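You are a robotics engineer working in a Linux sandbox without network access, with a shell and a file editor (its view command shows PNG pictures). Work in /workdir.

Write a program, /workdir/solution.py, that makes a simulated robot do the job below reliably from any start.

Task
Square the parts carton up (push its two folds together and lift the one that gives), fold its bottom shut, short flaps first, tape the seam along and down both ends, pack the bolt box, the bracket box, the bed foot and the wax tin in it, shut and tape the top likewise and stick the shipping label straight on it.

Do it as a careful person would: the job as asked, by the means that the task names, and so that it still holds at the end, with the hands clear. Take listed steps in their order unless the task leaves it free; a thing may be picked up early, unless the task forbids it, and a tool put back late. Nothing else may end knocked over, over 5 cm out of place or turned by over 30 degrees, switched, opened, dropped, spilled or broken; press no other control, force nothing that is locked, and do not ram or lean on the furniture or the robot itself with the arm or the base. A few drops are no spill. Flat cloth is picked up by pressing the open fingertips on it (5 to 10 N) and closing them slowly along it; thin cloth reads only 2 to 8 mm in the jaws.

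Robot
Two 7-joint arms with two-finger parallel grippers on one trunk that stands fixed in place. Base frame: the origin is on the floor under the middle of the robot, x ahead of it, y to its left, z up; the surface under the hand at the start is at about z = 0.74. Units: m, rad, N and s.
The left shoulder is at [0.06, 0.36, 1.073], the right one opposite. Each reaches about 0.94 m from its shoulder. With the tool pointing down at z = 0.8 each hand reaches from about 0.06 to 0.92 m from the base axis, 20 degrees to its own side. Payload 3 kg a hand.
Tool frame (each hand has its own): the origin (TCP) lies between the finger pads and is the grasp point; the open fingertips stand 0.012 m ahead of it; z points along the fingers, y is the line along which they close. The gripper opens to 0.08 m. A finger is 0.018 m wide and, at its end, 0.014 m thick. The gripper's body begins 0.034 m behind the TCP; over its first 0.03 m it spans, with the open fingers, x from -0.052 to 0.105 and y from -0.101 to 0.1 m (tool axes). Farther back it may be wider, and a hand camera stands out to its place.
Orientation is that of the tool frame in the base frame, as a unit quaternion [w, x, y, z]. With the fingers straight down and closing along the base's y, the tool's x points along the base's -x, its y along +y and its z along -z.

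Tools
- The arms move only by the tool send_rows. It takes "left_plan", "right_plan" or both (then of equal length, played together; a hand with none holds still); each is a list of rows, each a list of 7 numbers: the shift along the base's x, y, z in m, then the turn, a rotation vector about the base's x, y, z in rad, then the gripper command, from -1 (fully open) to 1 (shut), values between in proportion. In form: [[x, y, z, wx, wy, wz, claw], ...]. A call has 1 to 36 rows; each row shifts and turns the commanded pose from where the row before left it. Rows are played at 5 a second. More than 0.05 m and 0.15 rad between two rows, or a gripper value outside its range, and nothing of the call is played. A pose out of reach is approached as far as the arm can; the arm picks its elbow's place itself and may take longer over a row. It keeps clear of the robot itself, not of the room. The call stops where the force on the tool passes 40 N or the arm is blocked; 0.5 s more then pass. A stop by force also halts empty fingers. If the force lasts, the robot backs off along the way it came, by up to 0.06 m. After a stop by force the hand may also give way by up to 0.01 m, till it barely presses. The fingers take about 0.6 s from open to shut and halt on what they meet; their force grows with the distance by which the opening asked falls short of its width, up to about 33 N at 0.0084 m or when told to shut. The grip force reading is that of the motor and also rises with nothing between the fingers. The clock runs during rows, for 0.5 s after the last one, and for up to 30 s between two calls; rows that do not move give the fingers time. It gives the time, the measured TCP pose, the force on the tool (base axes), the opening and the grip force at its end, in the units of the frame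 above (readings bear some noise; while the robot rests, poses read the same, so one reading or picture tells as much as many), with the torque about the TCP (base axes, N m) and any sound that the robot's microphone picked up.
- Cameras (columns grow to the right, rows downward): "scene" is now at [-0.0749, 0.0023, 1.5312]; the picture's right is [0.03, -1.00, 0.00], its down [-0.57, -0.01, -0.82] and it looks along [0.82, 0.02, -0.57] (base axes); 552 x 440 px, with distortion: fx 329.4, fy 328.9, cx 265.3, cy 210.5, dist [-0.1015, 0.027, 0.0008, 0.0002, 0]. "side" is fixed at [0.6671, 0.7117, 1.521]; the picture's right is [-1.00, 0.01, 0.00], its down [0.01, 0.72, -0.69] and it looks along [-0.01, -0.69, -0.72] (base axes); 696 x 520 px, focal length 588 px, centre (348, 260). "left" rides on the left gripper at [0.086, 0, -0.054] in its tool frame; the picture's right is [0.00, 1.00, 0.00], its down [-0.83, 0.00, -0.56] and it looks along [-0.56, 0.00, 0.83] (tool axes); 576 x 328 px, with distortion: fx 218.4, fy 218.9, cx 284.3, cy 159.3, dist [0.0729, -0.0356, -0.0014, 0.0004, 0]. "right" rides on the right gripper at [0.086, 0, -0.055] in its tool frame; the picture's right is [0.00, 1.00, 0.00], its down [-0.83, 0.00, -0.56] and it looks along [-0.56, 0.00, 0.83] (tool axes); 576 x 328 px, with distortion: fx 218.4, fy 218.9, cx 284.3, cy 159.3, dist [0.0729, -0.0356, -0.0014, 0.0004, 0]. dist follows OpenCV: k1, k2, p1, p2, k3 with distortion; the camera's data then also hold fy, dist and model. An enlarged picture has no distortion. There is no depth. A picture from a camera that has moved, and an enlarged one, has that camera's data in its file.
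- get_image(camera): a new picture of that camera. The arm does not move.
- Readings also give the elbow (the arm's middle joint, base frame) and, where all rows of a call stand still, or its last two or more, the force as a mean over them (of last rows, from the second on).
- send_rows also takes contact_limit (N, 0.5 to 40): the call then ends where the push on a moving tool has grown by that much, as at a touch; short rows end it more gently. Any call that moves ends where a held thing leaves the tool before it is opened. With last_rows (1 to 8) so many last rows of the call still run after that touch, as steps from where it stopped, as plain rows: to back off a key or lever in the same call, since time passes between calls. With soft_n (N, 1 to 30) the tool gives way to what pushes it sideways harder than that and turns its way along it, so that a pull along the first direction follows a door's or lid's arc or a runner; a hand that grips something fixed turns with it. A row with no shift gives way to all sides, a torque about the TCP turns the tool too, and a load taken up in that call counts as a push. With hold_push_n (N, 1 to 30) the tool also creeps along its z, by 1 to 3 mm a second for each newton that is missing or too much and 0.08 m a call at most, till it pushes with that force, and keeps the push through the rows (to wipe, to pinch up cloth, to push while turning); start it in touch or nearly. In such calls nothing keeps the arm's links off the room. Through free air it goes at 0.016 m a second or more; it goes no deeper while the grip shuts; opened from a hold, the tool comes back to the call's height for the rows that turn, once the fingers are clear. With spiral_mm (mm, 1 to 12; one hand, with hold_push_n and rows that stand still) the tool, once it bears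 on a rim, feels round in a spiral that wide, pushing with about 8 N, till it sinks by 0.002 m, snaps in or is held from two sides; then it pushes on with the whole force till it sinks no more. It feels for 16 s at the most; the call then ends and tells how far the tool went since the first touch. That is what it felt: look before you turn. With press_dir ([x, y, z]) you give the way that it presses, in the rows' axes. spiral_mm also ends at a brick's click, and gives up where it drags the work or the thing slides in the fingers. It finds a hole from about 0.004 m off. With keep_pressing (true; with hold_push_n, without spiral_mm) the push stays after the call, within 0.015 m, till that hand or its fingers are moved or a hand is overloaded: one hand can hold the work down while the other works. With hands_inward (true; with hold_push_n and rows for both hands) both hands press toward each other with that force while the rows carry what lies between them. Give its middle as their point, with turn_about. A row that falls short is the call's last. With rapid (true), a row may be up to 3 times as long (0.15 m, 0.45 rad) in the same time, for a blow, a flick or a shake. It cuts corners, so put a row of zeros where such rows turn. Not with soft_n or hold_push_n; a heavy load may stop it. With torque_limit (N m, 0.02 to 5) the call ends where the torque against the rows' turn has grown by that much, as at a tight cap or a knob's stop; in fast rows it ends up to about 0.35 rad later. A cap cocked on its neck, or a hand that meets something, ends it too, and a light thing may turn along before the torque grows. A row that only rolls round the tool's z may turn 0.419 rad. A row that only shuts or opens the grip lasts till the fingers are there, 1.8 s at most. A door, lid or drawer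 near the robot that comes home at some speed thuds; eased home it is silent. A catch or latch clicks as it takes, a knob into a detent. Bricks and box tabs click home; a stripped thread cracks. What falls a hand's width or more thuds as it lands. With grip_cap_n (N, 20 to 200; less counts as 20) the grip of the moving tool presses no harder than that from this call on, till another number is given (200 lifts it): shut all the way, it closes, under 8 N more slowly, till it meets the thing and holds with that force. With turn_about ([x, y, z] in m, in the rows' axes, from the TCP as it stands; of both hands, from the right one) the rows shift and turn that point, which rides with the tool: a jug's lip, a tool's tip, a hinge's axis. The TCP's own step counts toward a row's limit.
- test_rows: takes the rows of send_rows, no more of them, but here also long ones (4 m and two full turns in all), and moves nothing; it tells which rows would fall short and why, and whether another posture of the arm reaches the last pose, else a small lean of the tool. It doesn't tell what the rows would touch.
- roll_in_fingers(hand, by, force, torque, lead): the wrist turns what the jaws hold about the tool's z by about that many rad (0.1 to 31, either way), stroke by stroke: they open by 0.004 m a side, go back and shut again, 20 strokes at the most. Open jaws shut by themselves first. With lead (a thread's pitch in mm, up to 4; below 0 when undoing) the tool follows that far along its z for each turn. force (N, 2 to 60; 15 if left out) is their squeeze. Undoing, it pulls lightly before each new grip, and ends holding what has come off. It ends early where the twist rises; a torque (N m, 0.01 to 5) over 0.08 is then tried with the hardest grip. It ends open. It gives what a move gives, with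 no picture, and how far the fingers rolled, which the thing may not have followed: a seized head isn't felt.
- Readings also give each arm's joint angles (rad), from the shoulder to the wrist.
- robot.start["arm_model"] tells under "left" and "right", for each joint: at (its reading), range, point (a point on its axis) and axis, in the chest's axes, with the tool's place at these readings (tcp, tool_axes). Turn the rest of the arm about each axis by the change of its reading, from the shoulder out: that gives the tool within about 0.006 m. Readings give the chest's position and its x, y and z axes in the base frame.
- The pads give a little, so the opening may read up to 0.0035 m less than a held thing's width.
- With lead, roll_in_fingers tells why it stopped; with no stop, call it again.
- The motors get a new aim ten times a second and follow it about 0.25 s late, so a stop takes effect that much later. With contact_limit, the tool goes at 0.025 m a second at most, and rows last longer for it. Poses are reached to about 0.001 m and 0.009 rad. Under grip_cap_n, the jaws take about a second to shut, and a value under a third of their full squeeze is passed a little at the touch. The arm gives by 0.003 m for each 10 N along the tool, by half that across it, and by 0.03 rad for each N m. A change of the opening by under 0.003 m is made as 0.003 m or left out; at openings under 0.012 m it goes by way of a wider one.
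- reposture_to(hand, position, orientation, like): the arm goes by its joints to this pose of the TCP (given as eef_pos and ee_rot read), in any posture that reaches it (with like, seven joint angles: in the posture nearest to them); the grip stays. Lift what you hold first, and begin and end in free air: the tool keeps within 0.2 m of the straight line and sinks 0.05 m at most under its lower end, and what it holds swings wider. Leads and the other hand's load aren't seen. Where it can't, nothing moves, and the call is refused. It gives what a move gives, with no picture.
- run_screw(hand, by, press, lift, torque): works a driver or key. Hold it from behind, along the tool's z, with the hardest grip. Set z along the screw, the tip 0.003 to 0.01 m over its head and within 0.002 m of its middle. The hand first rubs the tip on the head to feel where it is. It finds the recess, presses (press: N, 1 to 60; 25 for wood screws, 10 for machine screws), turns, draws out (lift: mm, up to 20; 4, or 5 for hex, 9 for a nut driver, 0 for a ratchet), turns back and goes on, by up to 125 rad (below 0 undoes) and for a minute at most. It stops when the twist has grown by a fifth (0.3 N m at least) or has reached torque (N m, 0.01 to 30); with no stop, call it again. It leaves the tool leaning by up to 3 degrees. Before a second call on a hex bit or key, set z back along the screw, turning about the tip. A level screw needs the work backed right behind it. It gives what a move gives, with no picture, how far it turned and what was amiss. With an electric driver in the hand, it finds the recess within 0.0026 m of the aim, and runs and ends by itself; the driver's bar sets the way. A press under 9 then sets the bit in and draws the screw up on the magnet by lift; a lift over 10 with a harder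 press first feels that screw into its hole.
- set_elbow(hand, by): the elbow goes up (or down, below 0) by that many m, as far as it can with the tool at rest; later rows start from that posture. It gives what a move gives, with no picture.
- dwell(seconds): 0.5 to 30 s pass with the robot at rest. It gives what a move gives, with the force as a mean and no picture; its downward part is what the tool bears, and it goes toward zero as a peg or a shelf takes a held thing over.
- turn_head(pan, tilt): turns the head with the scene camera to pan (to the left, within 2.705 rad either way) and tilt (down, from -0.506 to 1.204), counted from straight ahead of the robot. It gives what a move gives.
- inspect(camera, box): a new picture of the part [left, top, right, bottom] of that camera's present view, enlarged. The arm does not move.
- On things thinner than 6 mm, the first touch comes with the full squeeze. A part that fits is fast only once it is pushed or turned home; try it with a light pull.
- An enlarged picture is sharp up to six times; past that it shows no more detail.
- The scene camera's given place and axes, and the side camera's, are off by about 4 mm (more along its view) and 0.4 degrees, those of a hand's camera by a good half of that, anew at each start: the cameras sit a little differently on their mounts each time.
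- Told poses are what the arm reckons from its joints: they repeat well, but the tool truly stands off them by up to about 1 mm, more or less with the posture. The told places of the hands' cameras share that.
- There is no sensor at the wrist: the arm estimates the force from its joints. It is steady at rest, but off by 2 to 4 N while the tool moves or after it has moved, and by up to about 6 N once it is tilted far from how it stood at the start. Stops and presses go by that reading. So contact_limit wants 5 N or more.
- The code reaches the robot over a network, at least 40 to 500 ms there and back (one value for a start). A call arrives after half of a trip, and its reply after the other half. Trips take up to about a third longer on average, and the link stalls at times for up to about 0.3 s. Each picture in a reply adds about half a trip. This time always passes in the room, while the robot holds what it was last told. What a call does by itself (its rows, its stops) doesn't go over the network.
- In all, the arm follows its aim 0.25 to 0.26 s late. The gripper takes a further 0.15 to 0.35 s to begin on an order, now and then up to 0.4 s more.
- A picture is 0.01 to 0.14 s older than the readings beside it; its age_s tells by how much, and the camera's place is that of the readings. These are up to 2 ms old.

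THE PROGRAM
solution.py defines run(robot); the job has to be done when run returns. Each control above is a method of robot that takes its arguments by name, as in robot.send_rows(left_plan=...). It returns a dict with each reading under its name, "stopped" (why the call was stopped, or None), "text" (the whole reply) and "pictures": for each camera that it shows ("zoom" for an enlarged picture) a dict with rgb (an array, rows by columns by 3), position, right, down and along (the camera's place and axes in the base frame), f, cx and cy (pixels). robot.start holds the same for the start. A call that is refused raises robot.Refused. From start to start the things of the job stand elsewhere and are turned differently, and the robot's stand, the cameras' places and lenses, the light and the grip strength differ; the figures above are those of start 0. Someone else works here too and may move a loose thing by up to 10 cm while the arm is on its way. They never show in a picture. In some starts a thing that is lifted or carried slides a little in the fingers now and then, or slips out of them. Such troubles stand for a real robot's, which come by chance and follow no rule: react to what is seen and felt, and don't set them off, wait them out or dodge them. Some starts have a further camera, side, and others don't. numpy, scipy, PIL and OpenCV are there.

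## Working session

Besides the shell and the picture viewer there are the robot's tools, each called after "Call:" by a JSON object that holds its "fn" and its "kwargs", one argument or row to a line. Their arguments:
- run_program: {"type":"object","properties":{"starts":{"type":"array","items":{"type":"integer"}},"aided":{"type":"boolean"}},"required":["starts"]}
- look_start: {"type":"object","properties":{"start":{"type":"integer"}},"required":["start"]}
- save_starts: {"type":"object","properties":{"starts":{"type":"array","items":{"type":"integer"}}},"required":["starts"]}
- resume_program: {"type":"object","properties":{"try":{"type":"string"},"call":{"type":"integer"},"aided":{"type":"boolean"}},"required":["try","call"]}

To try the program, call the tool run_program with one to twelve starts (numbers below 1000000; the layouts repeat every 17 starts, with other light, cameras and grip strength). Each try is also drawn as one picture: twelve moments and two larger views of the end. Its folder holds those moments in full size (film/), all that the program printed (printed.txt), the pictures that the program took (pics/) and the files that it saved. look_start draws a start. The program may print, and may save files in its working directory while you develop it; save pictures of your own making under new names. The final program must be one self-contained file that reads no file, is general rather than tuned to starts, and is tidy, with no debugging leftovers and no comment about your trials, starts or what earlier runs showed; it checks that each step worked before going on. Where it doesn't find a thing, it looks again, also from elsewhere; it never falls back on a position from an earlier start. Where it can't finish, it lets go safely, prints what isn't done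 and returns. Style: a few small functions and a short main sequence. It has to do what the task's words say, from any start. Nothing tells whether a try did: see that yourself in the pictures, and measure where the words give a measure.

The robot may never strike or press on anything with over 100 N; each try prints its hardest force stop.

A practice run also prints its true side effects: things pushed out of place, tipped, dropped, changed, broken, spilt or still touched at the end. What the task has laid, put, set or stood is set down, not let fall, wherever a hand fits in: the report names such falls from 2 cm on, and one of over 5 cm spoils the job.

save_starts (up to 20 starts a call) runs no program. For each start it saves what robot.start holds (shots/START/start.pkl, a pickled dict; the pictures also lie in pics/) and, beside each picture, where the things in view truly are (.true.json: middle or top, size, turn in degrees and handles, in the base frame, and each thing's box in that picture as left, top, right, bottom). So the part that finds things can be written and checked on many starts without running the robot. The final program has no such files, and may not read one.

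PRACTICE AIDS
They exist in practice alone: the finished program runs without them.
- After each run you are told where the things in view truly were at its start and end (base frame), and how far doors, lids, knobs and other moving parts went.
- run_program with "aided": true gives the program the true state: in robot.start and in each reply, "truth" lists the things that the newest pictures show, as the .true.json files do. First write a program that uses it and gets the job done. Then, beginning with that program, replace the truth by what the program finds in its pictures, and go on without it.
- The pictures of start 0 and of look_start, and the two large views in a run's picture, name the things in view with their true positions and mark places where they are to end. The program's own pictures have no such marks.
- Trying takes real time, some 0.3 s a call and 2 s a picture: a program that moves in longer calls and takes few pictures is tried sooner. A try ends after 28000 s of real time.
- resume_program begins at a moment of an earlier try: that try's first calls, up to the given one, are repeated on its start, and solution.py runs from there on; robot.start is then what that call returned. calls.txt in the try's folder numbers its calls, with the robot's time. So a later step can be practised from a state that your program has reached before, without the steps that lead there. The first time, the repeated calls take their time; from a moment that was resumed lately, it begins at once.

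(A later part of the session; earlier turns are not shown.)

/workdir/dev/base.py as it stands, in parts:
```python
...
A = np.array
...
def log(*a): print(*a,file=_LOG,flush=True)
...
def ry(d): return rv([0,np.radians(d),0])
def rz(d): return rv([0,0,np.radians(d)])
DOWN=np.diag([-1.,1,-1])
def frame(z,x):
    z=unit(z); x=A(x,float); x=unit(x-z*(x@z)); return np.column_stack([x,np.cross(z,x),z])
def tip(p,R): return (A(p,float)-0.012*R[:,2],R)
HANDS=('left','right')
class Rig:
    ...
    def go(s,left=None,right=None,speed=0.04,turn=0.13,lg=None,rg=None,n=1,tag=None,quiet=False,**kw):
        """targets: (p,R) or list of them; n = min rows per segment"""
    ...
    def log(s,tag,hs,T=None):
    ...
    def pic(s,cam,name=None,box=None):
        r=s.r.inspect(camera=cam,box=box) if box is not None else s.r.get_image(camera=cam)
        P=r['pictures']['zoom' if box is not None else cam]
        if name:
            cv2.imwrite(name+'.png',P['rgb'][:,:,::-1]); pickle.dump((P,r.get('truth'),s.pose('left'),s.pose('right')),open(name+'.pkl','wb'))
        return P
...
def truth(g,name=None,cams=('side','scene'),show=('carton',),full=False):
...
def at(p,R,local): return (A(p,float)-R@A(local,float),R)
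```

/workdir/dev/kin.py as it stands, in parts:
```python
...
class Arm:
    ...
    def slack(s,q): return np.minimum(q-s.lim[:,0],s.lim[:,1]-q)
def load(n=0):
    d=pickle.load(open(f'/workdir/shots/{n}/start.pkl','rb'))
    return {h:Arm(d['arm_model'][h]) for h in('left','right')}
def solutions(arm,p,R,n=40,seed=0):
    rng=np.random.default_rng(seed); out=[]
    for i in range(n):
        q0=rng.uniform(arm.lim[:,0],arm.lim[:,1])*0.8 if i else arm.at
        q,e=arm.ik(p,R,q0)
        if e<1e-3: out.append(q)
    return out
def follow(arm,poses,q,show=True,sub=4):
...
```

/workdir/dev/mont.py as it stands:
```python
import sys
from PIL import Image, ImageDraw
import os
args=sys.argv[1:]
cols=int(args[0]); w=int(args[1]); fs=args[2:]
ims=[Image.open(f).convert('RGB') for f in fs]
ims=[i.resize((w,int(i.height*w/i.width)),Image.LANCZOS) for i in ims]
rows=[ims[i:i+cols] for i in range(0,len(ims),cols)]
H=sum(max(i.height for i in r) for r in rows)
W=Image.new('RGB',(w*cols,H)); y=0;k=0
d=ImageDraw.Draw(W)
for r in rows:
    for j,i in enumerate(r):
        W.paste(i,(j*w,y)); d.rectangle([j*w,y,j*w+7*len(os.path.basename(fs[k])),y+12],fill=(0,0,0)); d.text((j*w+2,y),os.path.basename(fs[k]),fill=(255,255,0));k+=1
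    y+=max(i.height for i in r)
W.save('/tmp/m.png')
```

View /tmp/m.png

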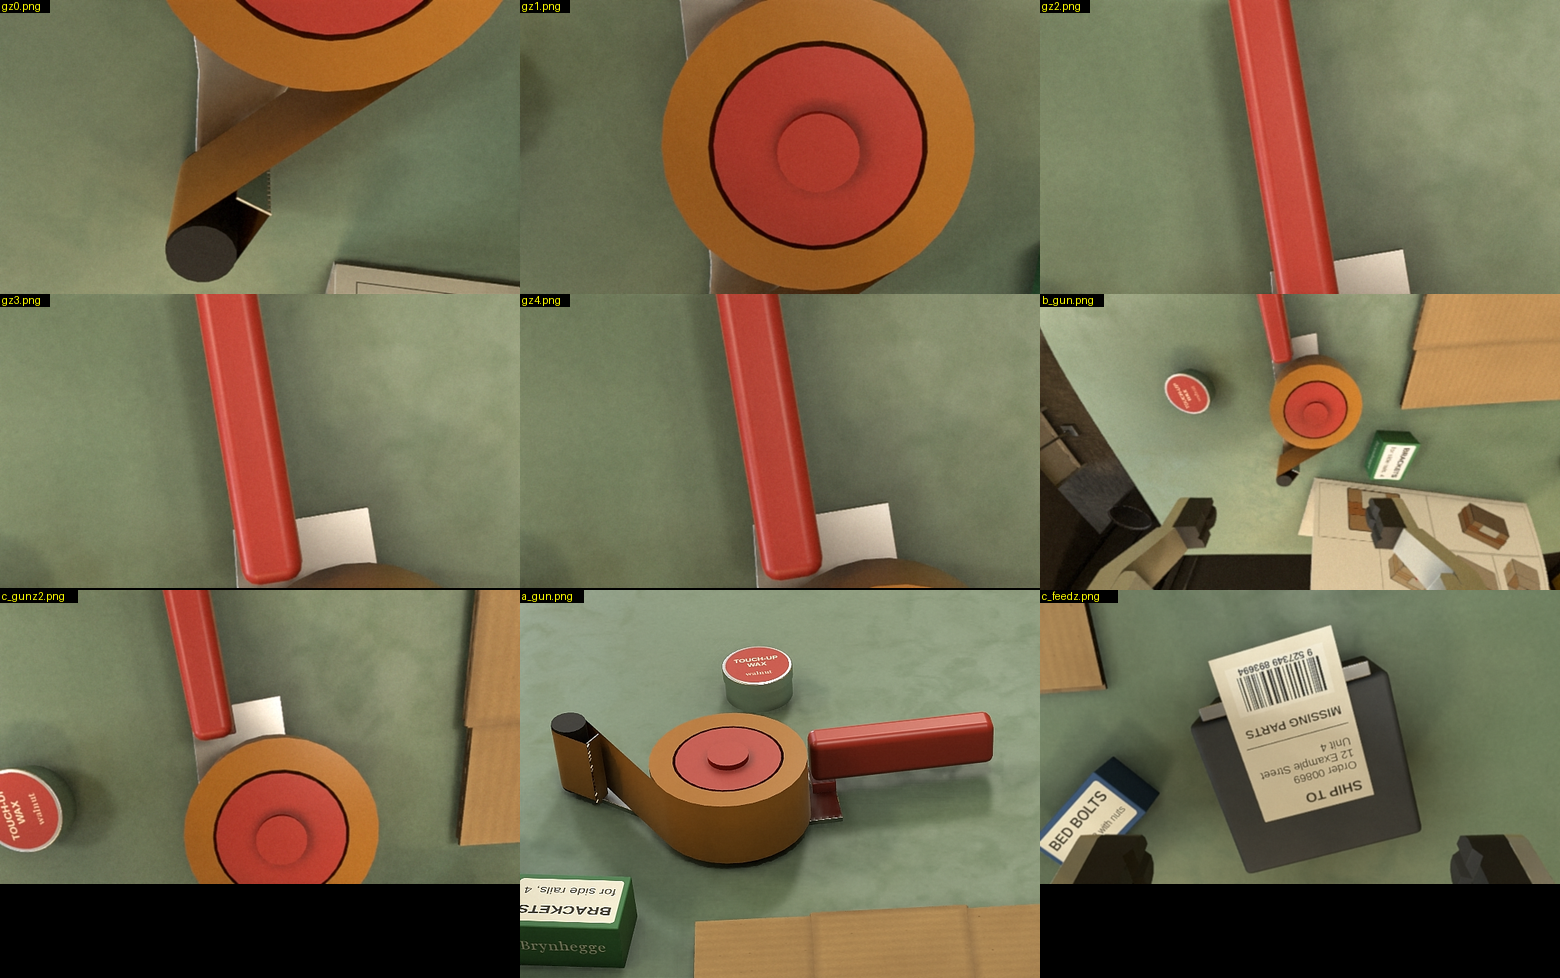

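```bash
cd /workdir; cat > /tmp/k1.py <<'E'
import sys; sys.path.insert(0,'dev'); import os; os.chdir('/tmp'); sys.path.insert(0,'/workdir/dev')
from base import *; from kin import *
a=load(14)['right']
def G(x,y,z,al): return at([x,y,z],frame([0,1,0],[-np.sin(np.radians(al)),0,np.cos(np.radians(al))]),[-0.178,-0.0325,0])
Rg=rz(10)@DOWN
for y0,top in((0,0.848),(0,0.925),(-0.055,0.76)):
  print(y0,top)
  P=[([0.73,-0.3,0.85],Rg),([0.73,-0.3,0.769],Rg),([0.65,-0.3,1.0],Rg),G(0.7,-0.2,0.95,0),G(0.79,y0,top-0.05,-30),G(0.79,y0,top+0.012,-10),G(0.66,y0,top+0.012,10),G(0.55,y0,top+0.012,45),G(0.54,y0,top-0.05,70),G(0.54,y0,top-0.05,30)]
  follow(a,[(A(p),R) for p,R in P],a.at)
E
python3 /tmp/k1.py
```

```text
0 0.848
[ 0.09  0.65  0.    1.72 -0.    0.77 -0.08] err 0.000 slack 1.08(j2) elb [ 0.32 -0.34  1.27] wr [ 0.64 -0.31  1.06]
[ 0.09  0.81  0.    1.68 -0.    0.65 -0.08] err 0.000 slack 0.92(j2) elb [ 0.34 -0.33  1.23] wr [ 0.64 -0.31  0.98]
[ 0.1   0.21  0.    1.99 -0.    0.94 -0.07] err 0.000 slack 1.05(j4) elb [ 0.2  -0.35  1.37] wr [ 0.56 -0.31  1.21]
[-0.2   0.53  0.16  1.6   1.47  1.58  1.02] err 0.000 slack 1.06(j7) elb [ 0.29 -0.39  1.3 ] wr [ 0.66 -0.41  1.17]
[-0.1   1.69  1.5   0.54  0.07  1.1   1.91] err 0.069 slack 0.03(j2) elb [ 0.38 -0.31  1.03] wr [ 0.76 -0.22  0.97]
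[-0.07  1.63  1.57  0.52 -0.    1.12  1.69] err 0.045 slack 0.10(j2) elb [ 0.38 -0.3   1.06] wr [ 0.76 -0.21  1.03]
[-0.78  1.67  1.55  1.93 -0.13  0.42  1.43] err 0.000 slack 0.06(j2) elb [ 0.34 -0.52  1.04] wr [ 0.57 -0.21  1.04]
[-1.06  1.69  1.36  2.62 -0.37 -0.01  0.91] err 0.000 slack 0.04(j2) elb [ 0.28 -0.59  1.02] wr [ 0.36 -0.21  1.  ]
[-1.05  1.7   1.3   2.59  1.06  0.03 -1.01] err 0.000 slack 0.03(j2) elb [ 0.28 -0.59  1.01] wr [ 0.37 -0.21  0.98]
[-0.95  1.28  1.44  2.4   1.21  0.34 -0.08] err 0.000 slack 0.45(j2) elb [ 0.31 -0.56  1.15] wr [ 0.44 -0.21  1.05]
0 0.925
[ 0.09  0.65  0.    1.72 -0.    0.77 -0.08] err 0.000 slack 1.08(j2) elb [ 0.32 -0.34  1.27] wr [ 0.64 -0.31  1.06]
[ 0.09  0.81  0.    1.68 -0.    0.65 -0.08] err 0.000 slack 0.92(j2) elb [ 0.34 -0.33  1.23] wr [ 0.64 -0.31  0.98]
[ 0.1   0.21  0.    1.99 -0.    0.94 -0.07] err 0.000 slack 1.05(j4) elb [ 0.2  -0.35  1.37] wr [ 0.56 -0.31  1.21]
[-0.2   0.53  0.16  1.6   1.47  1.58  1.02] err 0.000 slack 1.06(j7) elb [ 0.29 -0.39  1.3 ] wr [ 0.66 -0.41  1.17]
[0.01 1.63 1.53 0.34 0.04 1.19 2.02] err 0.057 slack 0.06(j7) elb [ 0.37 -0.27  1.05] wr [ 0.76 -0.22  1.02]
[-0.06  1.53  1.57  0.5   0.    1.13  1.79] err 0.038 slack 0.20(j2) elb [ 0.38 -0.3   1.09] wr [ 0.76 -0.21  1.1 ]
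[-0.78  1.56  1.63  1.93 -0.09  0.42  1.53] err 0.000 slack 0.17(j2) elb [ 0.34 -0.52  1.08] wr [ 0.57 -0.21  1.11]
[-1.05  1.59  1.52  2.64 -0.4  -0.02  1.14] err 0.000 slack 0.14(j2) elb [ 0.29 -0.59  1.06] wr [ 0.36 -0.21  1.06]
[-1.08  1.7   1.18  2.76 -0.54 -0.14  0.48] err 0.003 slack 0.03(j2) elb [ 0.27 -0.6   1.  ] wr [ 0.3  -0.21  0.96]
[-1.03  1.61  1.51  2.56 -0.02  0.04  1.  ] err 0.000 slack 0.12(j2) elb [ 0.29 -0.59  1.06] wr [ 0.39 -0.21  1.05]
-0.055 0.76
[ 0.09  0.65  0.    1.72 -0.    0.77 -0.08] err 0.000 slack 1.08(j2) elb [ 0.32 -0.34  1.27] wr [ 0.64 -0.31  1.06]
[ 0.09  0.81  0.    1.68 -0.    0.65 -0.08] err 0.000 slack 0.92(j2) elb [ 0.34 -0.33  1.23] wr [ 0.64 -0.31  0.98]
[ 0.1   0.21  0.    1.99 -0.    0.94 -0.07] err 0.000 slack 1.05(j4) elb [ 0.2  -0.35  1.37] wr [ 0.56 -0.31  1.21]
[-0.2   0.53  0.16  1.6   1.47  1.58  1.02] err 0.000 slack 1.06(j7) elb [ 0.29 -0.39  1.3 ] wr [ 0.66 -0.41  1.17]
[-0.14  1.69  1.39  0.49  0.16  1.17  1.8 ] err 0.121 slack 0.03(j2) elb [ 0.38 -0.32  1.02] wr [ 0.76 -0.27  0.95]
[-0.14  1.69  1.43  0.52  0.13  1.2   1.55] err 0.086 slack 0.03(j2) elb [ 0.38 -0.32  1.02] wr [ 0.76 -0.26  0.96]
[-0.9   1.66  1.41  1.94  0.07  0.52  1.16] err 0.000 slack 0.07(j2) elb [ 0.32 -0.55  1.03] wr [ 0.58 -0.26  0.97]
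[-1.24  1.7   1.22  2.63 -0.    0.16  0.41] err 0.000 slack 0.03(j2) elb [ 0.23 -0.63  1.  ] wr [ 0.37 -0.26  0.95]
[-1.21  1.7   1.    2.59  0.48  0.2  -0.7 ] err 0.000 slack 0.03(j2) elb [ 0.23 -0.62  0.99] wr [ 0.34 -0.26  0.88]
[-1.07  1.45  1.24  2.43  0.81  0.36  0.04] err 0.000 slack 0.28(j2) elb [ 0.28 -0.6   1.08] wr [ 0.43 -0.26  0.95]
```

```bash
cd /workdir; cat > /tmp/k2.py <<'E'
import sys; import os; os.chdir('/tmp'); sys.path.insert(0,'/workdir/dev')
from base import *; from kin import *
a=load(14)['right']; print(a.lim.T)
def GP(c,psi,s,z,al,be,flip):
    # psi azimuth of -w ; travel t
    mw=A([np.cos(np.radians(psi)),np.sin(np.radians(psi)),0]); t=np.cross([0,0,1],mw)
    u=-(np.cos(np.radians(al))*A([0,0,1])+np.sin(np.radians(al))*t); w=-mw; v=np.cross(w,u)
    zt=-w*np.cos(np.radians(be))+u*np.sin(np.radians(be))
    R=frame(zt,u if flip else -u)
    return A([c[0],c[1],z])+s*t-0.178*u+0.0325*v,R
rest=(a.lim.mean(1))
for be,flip in((0,0),(25,0),(25,1),(60,0)):
 for psi in (90,70,50,25,0):
  o=''
  for c in ((0.63,0.05),(0.63,-0.05),(0.66,0.0)):
   for top in (0.848,0.925):
    P=[([0.73,-0.3,0.769],rz(10)@ry(-be)@(rz(180) if flip else np.eye(3))@DOWN),([0.65,-0.3,1.0],rz(10)@ry(-be)@(rz(180) if flip else np.eye(3))@DOWN)]
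    P+=[GP(c,psi,s,top+dz,al,be,flip) for s,dz,al in((0,0.1,0),(-0.126,-0.05,-15),(-0.126,0.012,-10),(0,0.012,10),(0.115,0.012,45),(0.126,-0.05,70),(0.126,-0.05,30))]
    r=follow(a,[(A(p),R) for p,R in P],solutions(a,A(P[0][0]),P[0][1],n=6)[0],show=False)
    o+=' | e%.3f s%.2f'%(max(e for q,e in r[2:]),min(a.slack(q).min() for q,e in r[2:]))
  print(be,flip,psi,o,flush=True)
E
python3 /tmp/k2.py
```

```text
[[-2.8623 -1.7279 -2.8623  0.1047 -2.8623 -0.576  -3.6477]
 [ 2.8623  1.7279  2.8623  3.0369  2.8623  3.1241  2.0769]]
0 0 90  | e0.005 s0.29 | e0.000 s0.38 | e0.000 s0.32 | e0.000 s0.21 | e0.352 s0.03 | e0.015 s0.03
0 0 70  | e0.000 s0.10 | e0.000 s0.05 | e0.000 s0.27 | e0.000 s0.20 | e0.000 s0.23 | e0.000 s0.19
0 0 50  | e0.040 s0.03 | e0.072 s0.03 | e0.023 s0.03 | e0.057 s0.03 | e0.030 s0.03 | e0.065 s0.03
0 0 25  | e0.104 s0.03 | e0.080 s0.03 | e0.044 s0.03 | e0.034 s0.03 | e0.107 s0.03 | e0.076 s0.03
0 0 0  | e0.071 s0.03 | e0.000 s0.27 | e0.000 s0.03 | e0.001 s0.03 | e0.000 s0.11 | e0.000 s0.13
25 0 90  | e0.078 s0.03 | e0.086 s0.03 | e0.000 s0.14 | e0.466 s0.03 | e0.423 s0.03 | e0.436 s0.03
25 0 70  | e0.066 s0.03 | e0.036 s0.03 | e0.083 s0.03 | e0.050 s0.03 | e0.078 s0.03 | e0.047 s0.03
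25 0 50  | e0.017 s0.03 | e0.000 s0.03 | e0.032 s0.03 | e0.004 s0.03 | e0.027 s0.03 | e0.000 s0.03
25 0 25  | e0.087 s0.03 | e0.081 s0.03 | e0.032 s0.03 | e0.026 s0.03 | e0.060 s0.03 | e0.054 s0.03
25 0 0  | e0.071 s0.03 | e0.060 s0.03 | e0.000 s0.03 | e0.000 s0.03 | e0.048 s0.03 | e0.030 s0.03
25 1 90  | e0.278 s0.03 | e0.568 s0.03 | e0.527 s0.03 | e0.517 s0.03 | e0.573 s0.03 | e0.431 s0.03
25 1 70  | e0.219 s0.03 | e0.219 s0.03 | e0.216 s0.03 | e0.229 s0.03 | e0.222 s0.03 | e0.235 s0.03
25 1 50  | e0.177 s0.03 | e0.204 s0.03 | e0.148 s0.03 | e0.178 s0.03 | e0.150 s0.03 | e0.182 s0.03
25 1 25  | e0.192 s0.03 | e0.290 s0.03 | e0.177 s0.03 | e0.286 s0.03 | e0.258 s0.03 | e0.286 s0.03
25 1 0  | e0.073 s0.03 | e0.059 s0.05 | e0.025 s0.03 | e0.024 s0.03 | e0.044 s0.03 | e0.030 s0.04Traceback (most recent call last):
  File "/tmp/k2.py", line 19, in <module>
    r=follow(a,[(A(p),R) for p,R in P],solutions(a,A(P[0][0]),P[0][1],n=6)[0],show=False)
                                       ~~~~~~~~~~~~~~~~~~~~~~~~~~~~~~~~~~~^^^
IndexError: list index out of range
```

```bash
cd /workdir; cat >> dev/base.py <<'E'
def project(P,pts):
    d=np.asarray(pts,float)-P['position']
    z=d@P['along']; x=d@P['right']/z; y=d@P['down']/z
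    if P.get('dist') is not None:
        k1,k2,p1,p2,k3=P['dist']; r2=x*x+y*y; s=1+k1*r2+k2*r2*r2+k3*r2**3
        x,y=x*s+2*p1*x*y+p2*(r2+2*x*x), y*s+p1*(r2+2*y*y)+2*p2*x*y
    return np.stack([P['cx']+P['f']*x,P['cy']+P.get('fy',P['f'])*y],-1)
_CAM={}
def zoom(g,cam,p,size,name):
    """enlarged picture of the place p, size metres across"""
    if cam not in _CAM or cam in HANDS: _CAM[cam]=g.r.get_image(camera=cam)['pictures'][cam]
    P=_CAM[cam]; u,v=project(P,p); r=P['f']*size/2/((A(p)-P['position'])@P['along'])
    H,W=P['rgb'].shape[:2]
    box=[int(max(0,u-r)),int(max(0,v-r*0.75)),int(min(W,u+r)),int(min(H,v+r*0.75))]
    return g.pic(cam,name,box)
def sind(a): return np.sin(np.radians(a))
def cosd(a): return np.cos(np.radians(a))
Z=A([0,0,1.])
E
cat > dev/e8.py <<'E'
def GP(p,psi,al):
    mw=A([cosd(psi),sind(psi),0]); t=np.cross(Z,mw)
    u=-(cosd(al)*Z+sind(al)*t)
    return at(p,frame(mw,-u),[-0.178,-0.0325,0])
def run(robot):
    g=Rig(robot)
    T=truth(g,None,cams=('scene',),show=('gun',),full=True)
    c=A(T['red tape gun']['centre']); Rg=rz(10)
    G=c+Rg@[-0.036,-0.018,0]
    g.go(left=(g.cmd['left'][0]+[0,0,0.05],None),right=(g.cmd['right'][0]+[0,0,0.05],None),lg=-1,rg=-1,quiet=True)
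    g.go(left=([0.65,0.16,0.82],DOWN),right=(G+[0,0,0.08],Rg@DOWN),lg=-1,rg=-1)
    g.go(left=tip([0.65,0.16,0.742],DOWN),right=(G,None),speed=0.015)
    g.go(rg=1,n=6)
    r=robot.dwell(seconds=0.5); log(r['text'])
    g.go(right=(G+[0,0,0.05],None),speed=0.01)
    r=robot.dwell(seconds=0.5); log(r['right_wrist_force'],r['right_wrist_torque'])
    truth(g,'a',show=('gun',),full=True)
    g.go(right=[(G+[-0.03,0,0.2],None),GP([0.7,-0.2,0.85],90,0),GP([0.72,-0.06,0.80],90,-10)])
    r=robot.dwell(seconds=0.5); log(r['text'])
    truth(g,'b',show=('gun','tape'),full=True)
    g.go(right=GP([0.72,-0.06,0.761],90,-10),speed=0.005)
    truth(g,'c',show=('gun','tape'),full=True)
    zoom(g,'side',[0.68,-0.06,0.77],0.25,'cz')
    g.go(right=GP([0.62,-0.06,0.761],90,-10),speed=0.008)
    r=robot.dwell(seconds=0.5); log(r['text'])
    truth(g,'d',show=('gun','tape'),full=True)
    zoom(g,'side',[0.68,-0.06,0.77],0.25,'dz')
    zoom(g,'scene',[0.68,-0.06,0.77],0.25,'dy')
E
cat dev/base.py dev/e8.py > solution.py
```

```text
(no output)
```

Call:
{"fn": "resume_program", "kwargs": {
  "try": "008_start14",
  "call": 4,
  "aided": true
}}

```text
start 14: the program crashed; ended at 11 s after 1 calls; force stops 0; side effects: none; picture: runs/011_start14/film.png
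truly, at the start (base frame, m): parts carton middle [0.715, 0.095, 0.742], turned -90.0 degrees; bolt box middle [0.91, 0.174, 0.756], turned -165.0 degrees; parts carton inside top [0.67, 0.095, 0.818], turned -90.0 degrees; bracket box middle [0.879, -0.418, 0.757], turned 89.0 degrees; bed foot middle [0.792, 0.47, 0.758], turned 39.0 degrees; wax tin middle [0.799, -0.483, 0.752], turned 31.0 degrees; shipping label middle [0.856, 0.33, 0.815], turned -90.0 degrees; parts carton right bottom flap middle [0.63, -0.09, 0.744], turned to -0.0 degrees (shut 90.0, open 0.0); parts carton back bottom flap middle [0.626, -0.055, 0.751], turned to 0.0 degrees (shut 90.0, open 0.0); parts carton right wall middle [0.715, -0.09, 0.744], turned to 2.0 degrees (shut 90.0, open 0.0); parts carton back wall middle [0.715, -0.055, 0.751], turned to 178.0 degrees (shut 90.0, open 0.0); parts carton left bottom flap middle [0.63, 0.13, 0.748], turned to 0.0 degrees (shut 90.0, open 0.0); red tape gun middle [0.764, -0.271, 0.769], turned 10.0 degrees; parts carton front bottom flap middle [0.626, 0.095, 0.742], turned to 0.0 degrees (shut 90.0, open 0.0); parts carton left wall middle [0.715, 0.13, 0.748], turned to 2.0 degrees (shut 90.0, open 0.0); parts carton back top flap middle [0.804, -0.055, 0.751], turned to 0.0 degrees (shut 90.0, open 0.0)
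truly, at the end (base frame, m): parts carton middle [0.623, 0.095, 0.742], turned -90.0 degrees; bolt box middle [0.91, 0.174, 0.756], turned -165.0 degrees; parts carton inside top [0.578, 0.095, 0.818], turned -90.0 degrees; bracket box middle [0.879, -0.418, 0.757], turned 89.0 degrees; bed foot middle [0.792, 0.47, 0.758], turned 39.0 degrees; wax tin middle [0.799, -0.483, 0.752], turned 31.0 degrees; shipping label middle [0.856, 0.33, 0.815], turned -90.0 degrees; parts carton back wall middle [0.622, -0.055, 0.751], turned to 178.0 degrees (shut 90.0, open 0.0); parts carton back bottom flap middle [0.534, -0.055, 0.751], turned to 0.0 degrees (shut 90.0, open 0.0); parts carton left wall middle [0.623, 0.13, 0.748], turned to 2.0 degrees (shut 90.0, open 0.0); parts carton right wall middle [0.622, -0.091, 0.744], turned to 2.0 degrees (shut 90.0, open 0.0); parts carton front bottom flap middle [0.534, 0.095, 0.742], turned to 0.1 degrees (shut 90.0, open 0.0); parts carton back top flap middle [0.711, -0.056, 0.751], turned to 0.0 degrees (shut 90.0, open 0.0); parts carton front top flap middle [0.712, 0.094, 0.742], turned to 0.0 degrees (shut 90.0, open 0.0); parts carton left bottom flap middle [0.538, 0.13, 0.748], turned to 0.0 degrees (shut 90.0, open 0.0); parts carton right bottom flap middle [0.537, -0.09, 0.744], turned to -0.0 degrees (shut 90.0, open 0.0)
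truly, parts that move: parts carton right bottom flap turns from 90 (shut) to 0 (open) degrees: -0 at the start, -0 to -0 on the way, -0 at the end; parts carton back bottom flap turns from 90 (shut) to 0 (open) degrees: 0 at the start, 0 to 0 on the way, 0 at the end; parts carton right wall turns from 90 (shut) to 0 (open) degrees: 2 at the start, 2 to 2 on the way, 2 at the end; parts carton back wall turns from 90 (shut) to 0 (open) degrees: 178 at the start, 178 to 178 on the way, 178 at the end; parts carton left bottom flap turns from 90 (shut) to 0 (open) degrees: 0 at the start, 0 to 0 on the way, 0 at the end; parts carton front bottom flap turns from 90 (shut) to 0 (open) degrees: 0 at the start, 0 to 0.1 on the way, 0.1 at the end; parts carton left wall turns from 90 (shut) to 0 (open) degrees: 2 at the start, 2 to 2 on the way, 2 at the end; parts carton back top flap turns from 90 (shut) to 0 (open) degrees: 0 at the start, 0 to 0 on the way, 0 at the end
Traceback (most recent call last):
  File "solution.py", line 127, in run
    c=A(T['red tape gun']['centre']); Rg=rz(10)
        ~^^^^^^^^^^^^^^^^
KeyError: 'red tape gun'
```

```bash
cd /workdir; sed -i "s/    T=truth(g,None,cams=('scene',),show=('gun',),full=True)//; s/c=A(T\['red tape gun'\]\['centre'\])/c=A([0.764,-0.271,0.769])/" dev/e8.py; cat dev/base.py dev/e8.py > solution.py
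```

```text
(no output)
```

Call:
{"fn": "resume_program", "kwargs": {
  "try": "008_start14",
  "call": 4,
  "aided": true
}}

```text
start 14: the program ran to its end; ended at 47 s after 25 calls; force stops 0; side effects: pk carton left is still touched; pk gun is still touched; picture: runs/012_start14/film.png
truly, at the start (base frame, m): parts carton middle [0.715, 0.095, 0.742], turned -90.0 degrees; bolt box middle [0.91, 0.174, 0.756], turned -165.0 degrees; parts carton inside top [0.67, 0.095, 0.818], turned -90.0 degrees; bracket box middle [0.879, -0.418, 0.757], turned 89.0 degrees; bed foot middle [0.792, 0.47, 0.758], turned 39.0 degrees; wax tin middle [0.799, -0.483, 0.752], turned 31.0 degrees; shipping label middle [0.856, 0.33, 0.815], turned -90.0 degrees; parts carton right bottom flap middle [0.63, -0.09, 0.744], turned to -0.0 degrees (shut 90.0, open 0.0); parts carton back bottom flap middle [0.626, -0.055, 0.751], turned to 0.0 degrees (shut 90.0, open 0.0); parts carton right wall middle [0.715, -0.09, 0.744], turned to 2.0 degrees (shut 90.0, open 0.0); parts carton back wall middle [0.715, -0.055, 0.751], turned to 178.0 degrees (shut 90.0, open 0.0); parts carton left bottom flap middle [0.63, 0.13, 0.748], turned to 0.0 degrees (shut 90.0, open 0.0); red tape gun middle [0.764, -0.271, 0.769], turned 10.0 degrees; parts carton front bottom flap middle [0.626, 0.095, 0.742], turned to 0.0 degrees (shut 90.0, open 0.0); parts carton left wall middle [0.715, 0.13, 0.748], turned to 2.0 degrees (shut 90.0, open 0.0); parts carton back top flap middle [0.804, -0.055, 0.751], turned to 0.0 degrees (shut 90.0, open 0.0)
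truly, at the end (base frame, m): parts carton middle [0.624, 0.094, 0.742], turned -90.0 degrees; bolt box middle [0.91, 0.174, 0.756], turned -165.0 degrees; parts carton inside top [0.579, 0.094, 0.818], turned -90.0 degrees; bracket box middle [0.879, -0.418, 0.757], turned 89.0 degrees; bed foot middle [0.792, 0.47, 0.758], turned 39.0 degrees; wax tin middle [0.799, -0.483, 0.752], turned 31.0 degrees; shipping label middle [0.856, 0.33, 0.815], turned -90.0 degrees; parts carton left wall middle [0.624, 0.129, 0.748], turned to 2.0 degrees (shut 90.0, open 0.0); red tape gun middle [0.692, -0.047, 0.893], turned 117.0 degrees; parts carton left top flap middle [0.709, 0.129, 0.748], turned to 0.0 degrees (shut 90.0, open 0.0); parts carton front top flap middle [0.712, 0.093, 0.742], turned to 0.1 degrees (shut 90.0, open 0.0); parts carton left bottom flap middle [0.539, 0.129, 0.748], turned to 0.0 degrees (shut 90.0, open 0.0); parts carton front bottom flap middle [0.535, 0.094, 0.742], turned to 0.1 degrees (shut 90.0, open 0.0); parts carton back top flap middle [0.712, -0.056, 0.75], turned to 0.4 degrees (shut 90.0, open 0.0); parts carton back wall middle [0.623, -0.056, 0.751], turned to 178.0 degrees (shut 90.0, open 0.0); parts carton back bottom flap middle [0.534, -0.056, 0.751], turned to 0.0 degrees (shut 90.0, open 0.0)
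truly, parts that move: parts carton right bottom flap turns from 90 (shut) to 0 (open) degrees: -0 at the start, -0 to -0 on the way, -0 at the end; parts carton back bottom flap turns from 90 (shut) to 0 (open) degrees: 0 at the start, 0 to 0 on the way, 0 at the end; parts carton right wall turns from 90 (shut) to 0 (open) degrees: 2 at the start, 2 to 2 on the way, 2 at the end; parts carton back wall turns from 90 (shut) to 0 (open) degrees: 178 at the start, 178 to 178 on the way, 178 at the end; parts carton left bottom flap turns from 90 (shut) to 0 (open) degrees: 0 at the start, 0 to 0 on the way, 0 at the end; parts carton front bottom flap turns from 90 (shut) to 0 (open) degrees: 0 at the start, 0 to 0.1 on the way, 0.1 at the end; parts carton left wall turns from 90 (shut) to 0 (open) degrees: 2 at the start, 2 to 2 on the way, 2 at the end; parts carton back top flap turns from 90 (shut) to 0 (open) degrees: 0 at the start, 0 to 0.4 on the way, 0.4 at the end
```

```bash
cd /workdir; cat dev/lg; dev/lg 300; d=$(ls -d runs/* | tail -1); python3 dev/mont.py 3 520 $d/a_side.png $d/b_side.png $d/d_side.png $d/cz.png $d/dz.png $d/dy.png
```

```text
#!/bin/bash
date +%T; cat $(ls -d /workdir/runs/*/|tail -1)log.txt | sed 's/  */ /g; s/\[ /[/g; s/ \]/]/g' | cut -c1-${1:-200}
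04:32:33
[t=15.2] l:[0.6503 0.1602 0.8208] F=[0.6 -0.6 -3.9] g=0.08 r:[0.7311 -0.2959 0.8489] F=[0.5 1. 0.6] g=0.08 
[t=17.3] l:[0.6515 0.1588 0.7617] F=[-3.7 2.7 10.6] g=0.0797 ERR 0.008 r:[0.7312 -0.2962 0.7695] F=[0.6 0.1 0.8] g=0.08 
[t=20.0] r:[0.7307 -0.2957 0.7697] F=[0.4 -0.2 3.8] g=0.0221 
t: 21.4
left_eef_pos: [0.6516, 0.1588, 0.7616]
left_ee_rot: [0.003, 0.003, 1.0, -0.009]
left_wrist_force: [-2.2, 2.4, 10.1]
left_mean force: [-2.41, 2.47, 10.11]
left_wrist_torque: [-0.73, 0.11, -0.08]
left_finger_gap: 0.0797
left_grasp_force: 0.1
left_joint angles: [0.229, 0.719, 0.096, 1.895, -0.096, 0.52, 0.379]
left_elbow: [0.3211, 0.2911, 1.2569]
right_eef_pos: [0.7307, -0.2957, 0.7697]
right_ee_rot: [0.0, -0.09, 0.996, 0.001]
right_wrist_force: [-0.5, 0.1, 4.2]
right_mean force: [0.47, 0.2, 2.52]
right_wrist_torque: [0.09, 0.2, 0.09]
right_finger_gap: 0.0221
right_grasp_force: 20.9
right_joint angles: [0.131, 0.813, -0.038, 1.672, 0.047, 0.658, -0.113]
right_elbow: [0.344, -0.326, 1.2302]
chest position: [-0.0004, -0.0001, 1.0728]
chest axes: [[1.0, 0.0, 0.0004], [0.0, 1.0, 0.0], [-0.0004, 0.0, 1.0]]
head pan, tilt: [0.04, 0.681]
[t=23.3] r:[0.7303 -0.2964 0.8192] F=[0.8 0.4 -4.6] g=0.0221 
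[0.6, 0.6, -4.7] [-0.06, 0.41, -0.18]
 {'name': 'red tape gun', 'centre': [0.764, -0.273, 0.816], 'size': [0.307, 0.125, 0.058], 'yaw': 10.0, 'tilt': 3, 'foot_top_z': [0.778, 0.854], 'handles': [[0.675, -0.307, 0.822]]}
 T a 
[t=31.8] r:[0.7816 -0.0612 0.97] F=[0.5 -2.7 -1.9] g=0.0219 
t: 33.1
left_eef_pos: [0.6519, 0.1586, 0.7616]
left_ee_rot: [0.003, 0.002, 1.0, -0.009]
left_wrist_force: [-2.0, 1.7, 10.4]
left_mean force: [-2.0, 1.65, 10.36]
left_wrist_torque: [-0.64, 0.05, -0.06]
left_finger_gap: 0.0797
left_grasp_force: 0.0
left_joint angles: [0.229, 0.719, 0.096, 1.895, -0.096, 0.52, 0.379]
left_elbow: [0.3211, 0.2911, 1.2569]
right_eef_pos: [0.7813, -0.0611, 0.9707]
right_ee_rot: [0.542, -0.541, -0.454, -0.455]
right_wrist_force: [0.6, -1.9, -2.0]
right_mean force: [0.52, -2.03, -2.05]
right_wrist_torque: [-0.39, 0.03, -0.05]
right_finger_gap: 0.0221
right_grasp_force: 20.7
right_joint angles: [-0.024, 0.956, 0.255, 1.286, 1.484, 1.347, 1.086]
right_elbow: [0.365, -0.347, 1.19]
chest position: [-0.0002, -0.0001, 1.0728]
chest axes: [[1.0, 0.0, 0.0002], [0.0, 1.0, 0.0], [-0.0002, 0.0, 1.0]]
head pan, tilt: [0.04, 0.681]
 {'name': 'red tape gun', 'centre': [0.792, -0.048, 0.933], 'size': [0.307, 0.125, 0.058], 'yaw': 117.0, 'tilt': 108, 'foot_top_z': [0.77, 1.096], 'handles': [[0.791, -0.078, 1.023]]}
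 T b 
[t=36.7] r:[0.7815 -0.0613 0.9311] F=[-0.5 -2.7 -1.2] g=0.0221 
 {'name': 'red tape gun', 'centre': [0.792, -0.048, 0.894], 'size': [0.307, 0.125, 0.058], 'yaw': 117.0, 'tilt': 108, 'foot_top_z': [0.731, 1.057], 'handles': [[0.791, -0.078, 0.984]]}
 T c 
[t=42.3] r:[0.6823 -0.0608 0.9311] F=[0.9 -2.4 -0.9] g=0.0221 
t: 43.7
left_eef_pos: [0.6519, 0.1586, 0.7616]
left_ee_rot: [0.004, 0.002, 1.0, -0.009]
left_wrist_force: [-1.5, 1.4, 10.2]
left_mean force: [-1.53, 1.42, 10.15]
left_wrist_torque: [-0.65, 0.04, -0.03]
left_finger_gap: 0.0798
left_grasp_force: 0.0
left_joint angles: [0.229, 0.719, 0.096, 1.895, -0.096, 0.518, 0.379]
left_elbow: [0.3211, 0.2911, 1.2569]
right_eef_pos: [0.6819, -0.0608, 0.9311]
right_ee_rot: [0.543, -0.541, -0.453, -0.455]
right_wrist_force: [1.3, -2.7, 0.4]
right_mean force: [1.25, -2.72, 0.27]
right_wrist_torque: [-0.2, -0.01, 0.06]
right_finger_gap: 0.0221
right_grasp_force: 21.3
right_joint angles: [-0.068, 0.761, 0.279, 1.737, 1.564, 1.339, 0.826]
right_elbow: [0.3362, -0.3562, 1.2469]
chest position: [-0.0002, -0.0001, 1.0728]
chest axes: [[1.0, 0.0, 0.0002], [0.0, 1.0, 0.0], [-0.0002, 0.0, 1.0]]
head pan, tilt: [0.04, 0.681]
 {'name': 'red tape gun', 'centre': [0.693, -0.047, 0.893], 'size': [0.307, 0.125, 0.058], 'yaw': 117.0, 'tilt': 109, 'foot_top_z': [0.73, 1.057], 'handles': [[0.691, -0.078, 0.984]]}
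 T d 
```

View /tmp/m.png

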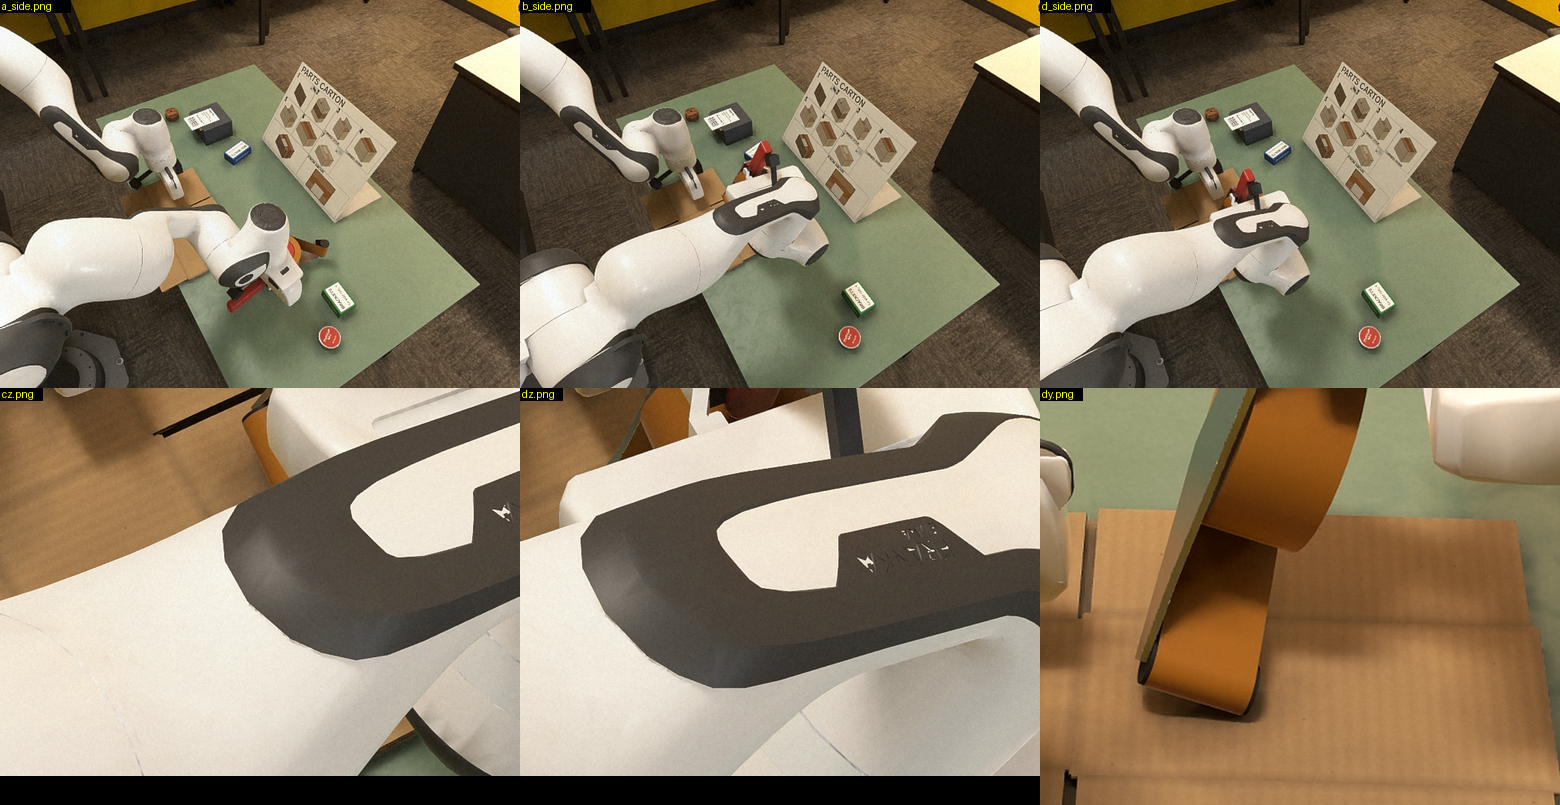

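```bash
cd /workdir; cat >> dev/base.py <<'E'
def GP(p,psi,al,be=0,L=0.178):
    """right tool pose for the roller's middle at p"""
    mw=A([cosd(psi),sind(psi),0]); t=np.cross(Z,mw)
    u=-(cosd(al)*Z+sind(al)*t); v=np.cross(-mw,u)
    return A(p,float)-L*u+0.0325*v,frame(mw*cosd(be)+u*sind(be),-u)
def FT(g,h='right'):
    r=g.r.dwell(seconds=0.5); g.last=r; log('     FT',r[h+'_mean force'],r[h+'_wrist_torque'],r[h+'_finger_gap'],r[h+'_grasp_force'],r[h+'_joint angles'])
E
cat > dev/e8.py <<'E'
def run(robot):
    g=Rig(robot)
    g.go(right=(g.cmd['right'][0]+[0,0,0.02],None))
    B=19
    g.go(right=GP([0.72,-0.06,0.78],90,-10,B)); FT(g)
    truth(g,None,cams=('scene',),show=('gun','tape'),full=True)
    g.pic('right','r')
    for z in (0.763,0.759,0.756):
        g.go(right=GP([0.72,-0.06,z],90,-10,B),speed=0.005); FT(g)
    zoom(g,'scene',[0.68,-0.06,0.77],0.25,'a')
    for x in (0.70,0.67,0.62):
        g.go(right=GP([x,-0.06,0.756],90,-10,B),speed=0.008); FT(g)
    truth(g,None,cams=('scene',),show=('gun','tape'),full=True)
    zoom(g,'scene',[0.68,-0.06,0.77],0.25,'b')
    g.go(left=(g.cmd['left'][0],None))
    for al in (-30,-45,-55,-62):
        g.go(right=GP([0.62,-0.06,0.758],90,al,B),speed=0.015); FT(g)
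        zoom(g,'scene',[0.68,-0.06,0.77],0.25,f'c{-al}')
    truth(g,None,cams=('scene',),show=('gun','tape'),full=True)
E
cat dev/base.py dev/e8.py > solution.py; tail -1 runs/012_start14/calls.txt
```

```text
29 46.2 s inspect
```

```bash
cd /workdir; python3 - <<'E'
s=open('dev/e8.py').read()
s=s[:s.index("    g.go(left=(g.cmd")]+'''    for i,(x,z,al) in enumerate(((0.56,0.768,-10),(0.47,0.768,-10),(0.45,0.768,-30),(0.45,0.75,-35),(0.45,0.73,-35),(0.43,0.71,-35))):
        g.go(right=GP([x,-0.06,z],90,al,B),speed=0.008); FT(g)
        zoom(g,'scene',[0.55,-0.06,0.77],0.35,f'c{i}')
    truth(g,'d',show=('gun','tape'),full=True)
'''
open('dev/e8.py','w').write(s)
E
cat dev/base.py dev/e8.py > solution.py
```

```text
(no output)
```

Call:
{"fn": "resume_program", "kwargs": {
  "try": "012_start14",
  "call": 29,
  "aided": true
}}

```text
start 14: the program ran to its end; ended at 97 s after 41 calls; force stops 1, the hardest at 46 N; side effects: pk carton left is still touched; pk gun is still touched; picture: runs/013_start14/film.png
truly, at the start (base frame, m): parts carton middle [0.715, 0.095, 0.742], turned -90.0 degrees; bolt box middle [0.91, 0.174, 0.756], turned -165.0 degrees; parts carton inside top [0.67, 0.095, 0.818], turned -90.0 degrees; bracket box middle [0.879, -0.418, 0.757], turned 89.0 degrees; bed foot middle [0.792, 0.47, 0.758], turned 39.0 degrees; wax tin middle [0.799, -0.483, 0.752], turned 31.0 degrees; shipping label middle [0.856, 0.33, 0.815], turned -90.0 degrees; parts carton right bottom flap middle [0.63, -0.09, 0.744], turned to -0.0 degrees (shut 90.0, open 0.0); parts carton back bottom flap middle [0.626, -0.055, 0.751], turned to 0.0 degrees (shut 90.0, open 0.0); parts carton right wall middle [0.715, -0.09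, 0.744], turned to 2.0 degrees (shut 90.0, open 0.0); parts carton back wall middle [0.715, -0.055, 0.751], turned to 178.0 degrees (shut 90.0, open 0.0); parts carton left bottom flap middle [0.63, 0.13, 0.748], turned to 0.0 degrees (shut 90.0, open 0.0); red tape gun middle [0.764, -0.271, 0.769], turned 10.0 degrees; parts carton front bottom flap middle [0.626, 0.095, 0.742], turned to 0.0 degrees (shut 90.0, open 0.0); parts carton left wall middle [0.715, 0.13, 0.748], turned to 2.0 degrees (shut 90.0, open 0.0); parts carton back top flap middle [0.804, -0.055, 0.751], turned to 0.0 degrees (shut 90.0, open 0.0)
truly, at the end (base frame, m): parts carton middle [0.624, 0.093, 0.742], turned -90.0 degrees; bolt box middle [0.91, 0.174, 0.756], turned -165.0 degrees; parts carton inside top [0.579, 0.093, 0.819], turned -90.0 degrees; bracket box middle [0.879, -0.418, 0.757], turned 89.0 degrees; bed foot middle [0.792, 0.47, 0.758], turned 39.0 degrees; wax tin middle [0.799, -0.483, 0.752], turned 31.0 degrees; shipping label middle [0.856, 0.33, 0.815], turned -90.0 degrees; parts carton left wall middle [0.623, 0.128, 0.748], turned to 2.0 degrees (shut 90.0, open 0.0); red tape gun middle [0.578, -0.058, 0.839], turned -180.0 degrees; parts carton left top flap middle [0.708, 0.129, 0.748], turned to 0.0 degrees (shut 90.0, open 0.0); parts carton front top flap middle [0.712, 0.094, 0.742], turned to 0.1 degrees (shut 90.0, open 0.0); parts carton left bottom flap middle [0.538, 0.128, 0.748], turned to -0.1 degrees (shut 90.0, open 0.0); parts carton back wall middle [0.625, -0.057, 0.751], turned to 178.0 degrees (shut 90.0, open 0.0); parts carton back bottom flap middle [0.536, -0.057, 0.75], turned to 0.5 degrees (shut 90.0, open 0.0); parts carton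 front bottom flap middle [0.535, 0.093, 0.742], turned to 0.3 degrees (shut 90.0, open 0.0); parts carton right bottom flap middle [0.54, -0.092, 0.744], turned to -0.1 degrees (shut 90.0, open 0.0)
truly, parts that move: parts carton right bottom flap turns from 90 (shut) to 0 (open) degrees: -0 at the start, -0.3 to -0 on the way, -0.1 at the end; parts carton back bottom flap turns from 90 (shut) to 0 (open) degrees: 0 at the start, 0 to 0.7 on the way, 0.5 at the end; parts carton right wall turns from 90 (shut) to 0 (open) degrees: 2 at the start, 2 to 2 on the way, 2 at the end; parts carton back wall turns from 90 (shut) to 0 (open) degrees: 178 at the start, 178 to 178 on the way, 178 at the end; parts carton left bottom flap turns from 90 (shut) to 0 (open) degrees: 0 at the start, -0.1 to 0 on the way, -0.1 at the end; parts carton front bottom flap turns from 90 (shut) to 0 (open) degrees: 0 at the start, 0 to 0.3 on the way, 0.3 at the end; parts carton left wall turns from 90 (shut) to 0 (open) degrees: 2 at the start, 2 to 2 on the way, 2 at the end; parts carton back top flap turns from 90 (shut) to 0 (open) degrees: 0 at the start, 0 to 0.5 on the way, 0.4 at the end
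```

```bash
cd /workdir; dev/lg 200; d=$(ls -d runs/* | tail -1); python3 dev/mont.py 3 480 $d/r.png $d/a.png $d/b.png $d/c?.png
```

```text
04:38:41
[t=47.5] r:[0.6817 -0.0608 0.9502] F=[-0.3 -2.8 -3.1] g=0.0221 
[t=49.8] r:[0.7835 -0.0606 0.9493] F=[-0.5 -1.3 -2.5] g=0.0221 
 FT [-0.36, -1.52, -2.39] [-0.1, 0.05, -0.01] 0.0221 20.9 [0.075, 0.923, 0.152, 1.236, 1.244, 1.239, 1.232]
 {'name': 'red tape gun', 'centre': [0.794, -0.06, 0.909], 'size': [0.307, 0.125, 0.058], 'yaw': -178.0, 'tilt': 90, 'foot_top_z': [0.747, 1.071], 'handles': [[0.793, -0.059, 1.004]]}
 T 
[t=53.9] r:[0.7836 -0.0607 0.9349] F=[-0.2 -1.7 3.5] g=0.0221 
 FT [0.04, -1.64, 4.52] [0.09, 0.37, -0.19] 0.0221 20.9 [0.073, 0.953, 0.155, 1.223, 1.246, 1.239, 1.223]
[t=56.4] r:[0.7833 -0.0609 0.9332] F=[0.4 -2. 9.] g=0.0221 ERR 0.005 
 FT [0.32, -2.19, 8.8] [-0.01, 0.62, -0.11] 0.0221 21.1 [0.073, 0.958, 0.154, 1.218, 1.244, 1.241, 1.229]
[t=58.8] r:[0.7836 -0.0613 0.9297] F=[0.5 -1.8 9.3] g=0.0227 ERR 0.004 
 FT [0.75, -1.92, 9.59] [-0.05, 0.6, -0.12] 0.0227 20.6 [0.073, 0.965, 0.155, 1.213, 1.244, 1.241, 1.229]
[t=62.6] r:[0.7636 -0.0613 0.9286] F=[0.3 -1.8 7.] g=0.0232 ERR 0.003 
 FT [0.11, -1.49, 6.84] [0.07, 0.51, -0.2] 0.0232 21.2 [0.065, 0.894, 0.166, 1.34, 1.267, 1.216, 1.173]
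[t=65.7] r:[0.7335 -0.0613 0.9287] F=[-0.4 -2.6 6.6] g=0.0232 ERR 0.003 
 FT [-0.35, -2.39, 6.54] [0.3, 0.57, -0.36] 0.0232 21.0 [0.052, 0.801, 0.182, 1.499, 1.297, 1.19, 1.108]
[t=69.3] r:[0.6838 -0.0611 0.9285] F=[1.6 -1.9 6.7] g=0.0232 ERR 0.003 
 FT [1.68, -2.13, 6.68] [0.2, 0.66, 0.11] 0.0232 20.6 [0.037, 0.67, 0.206, 1.724, 1.347, 1.155, 1.014]
 {'name': 'red tape gun', 'centre': [0.691, -0.06, 0.888], 'size': [0.307, 0.125, 0.058], 'yaw': -179.0, 'tilt': 90, 'foot_top_z': [0.724, 1.053], 'handles': [[0.698, -0.06, 0.983]]}
 T 
[t=74.2] r:[0.6237 -0.061 0.9369] F=[-0.6 -2.5 -1.3] g=0.0221 
 FT [-0.71, -2.51, -1.63] [-0.16, -0.04, -0.15] 0.0221 21.0 [0.023, 0.508, 0.236, 1.965, 1.414, 1.124, 0.915]
[t=80.1] r:[0.5332 -0.0597 0.9377] F=[-1.1 -3.1 -2.9] g=0.0221 
 FT [-1.12, -3.22, -2.6] [0.03, -0.06, -0.12] 0.0221 20.6 [0.016, 0.314, 0.278, 2.265, 1.527, 1.107, 0.791]
[t=84.0] r:[0.5676 -0.0601 0.9052] F=[-0.5 -2.6 -1.7] g=0.0221 
 FT [-0.48, -2.59, -1.67] [-0.33, -0.12, -0.11] 0.0221 21.3 [0.04, 0.506, 0.213, 2.072, 1.401, 1.21, 1.155]
[t=87.6] r:[0.5796 -0.0597 0.8823] F=[-1.9 -2.1 13.3] g=0.0221 ERR 0.005 
 FT [-1.88, -2.14, 13.14] [-0.33, 0.28, -0.19] 0.0221 21.7 [0.04, 0.606, 0.202, 1.984, 1.368, 1.244, 1.237]
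[t=91.0] r:[0.5829 -0.0593 0.8704] F=[1.2 -2.2 33.5] g=0.0235 ERR 0.014 
 FT [1.2, -1.34, 31.46] [-0.22, 0.14, -0.11] 0.0235 20.9 [0.038, 0.641, 0.202, 1.963, 1.372, 1.243, 1.208]
[t=94.1] r:[0.5825 -0.0592 0.8704] F=[-1.7 -2.2 2.5] g=0.0235 ERR 0.041 stopped in row 2 (right hand): the force on the tool passed its limit at 46 N (the readings are from after the
 FT [-1.31, -1.54, 1.68] [-0.13, -0.05, -0.15] 0.0235 20.9 [0.033, 0.639, 0.208, 1.97, 1.375, 1.239, 1.196]
 {'name': 'red tape gun', 'centre': [0.578, -0.058, 0.839], 'size': [0.307, 0.125, 0.058], 'yaw': -180.0, 'tilt': 90, 'foot_top_z': [0.683, 0.996], 'handles': [[0.626, -0.058, 0.921]]}
 T d 
```

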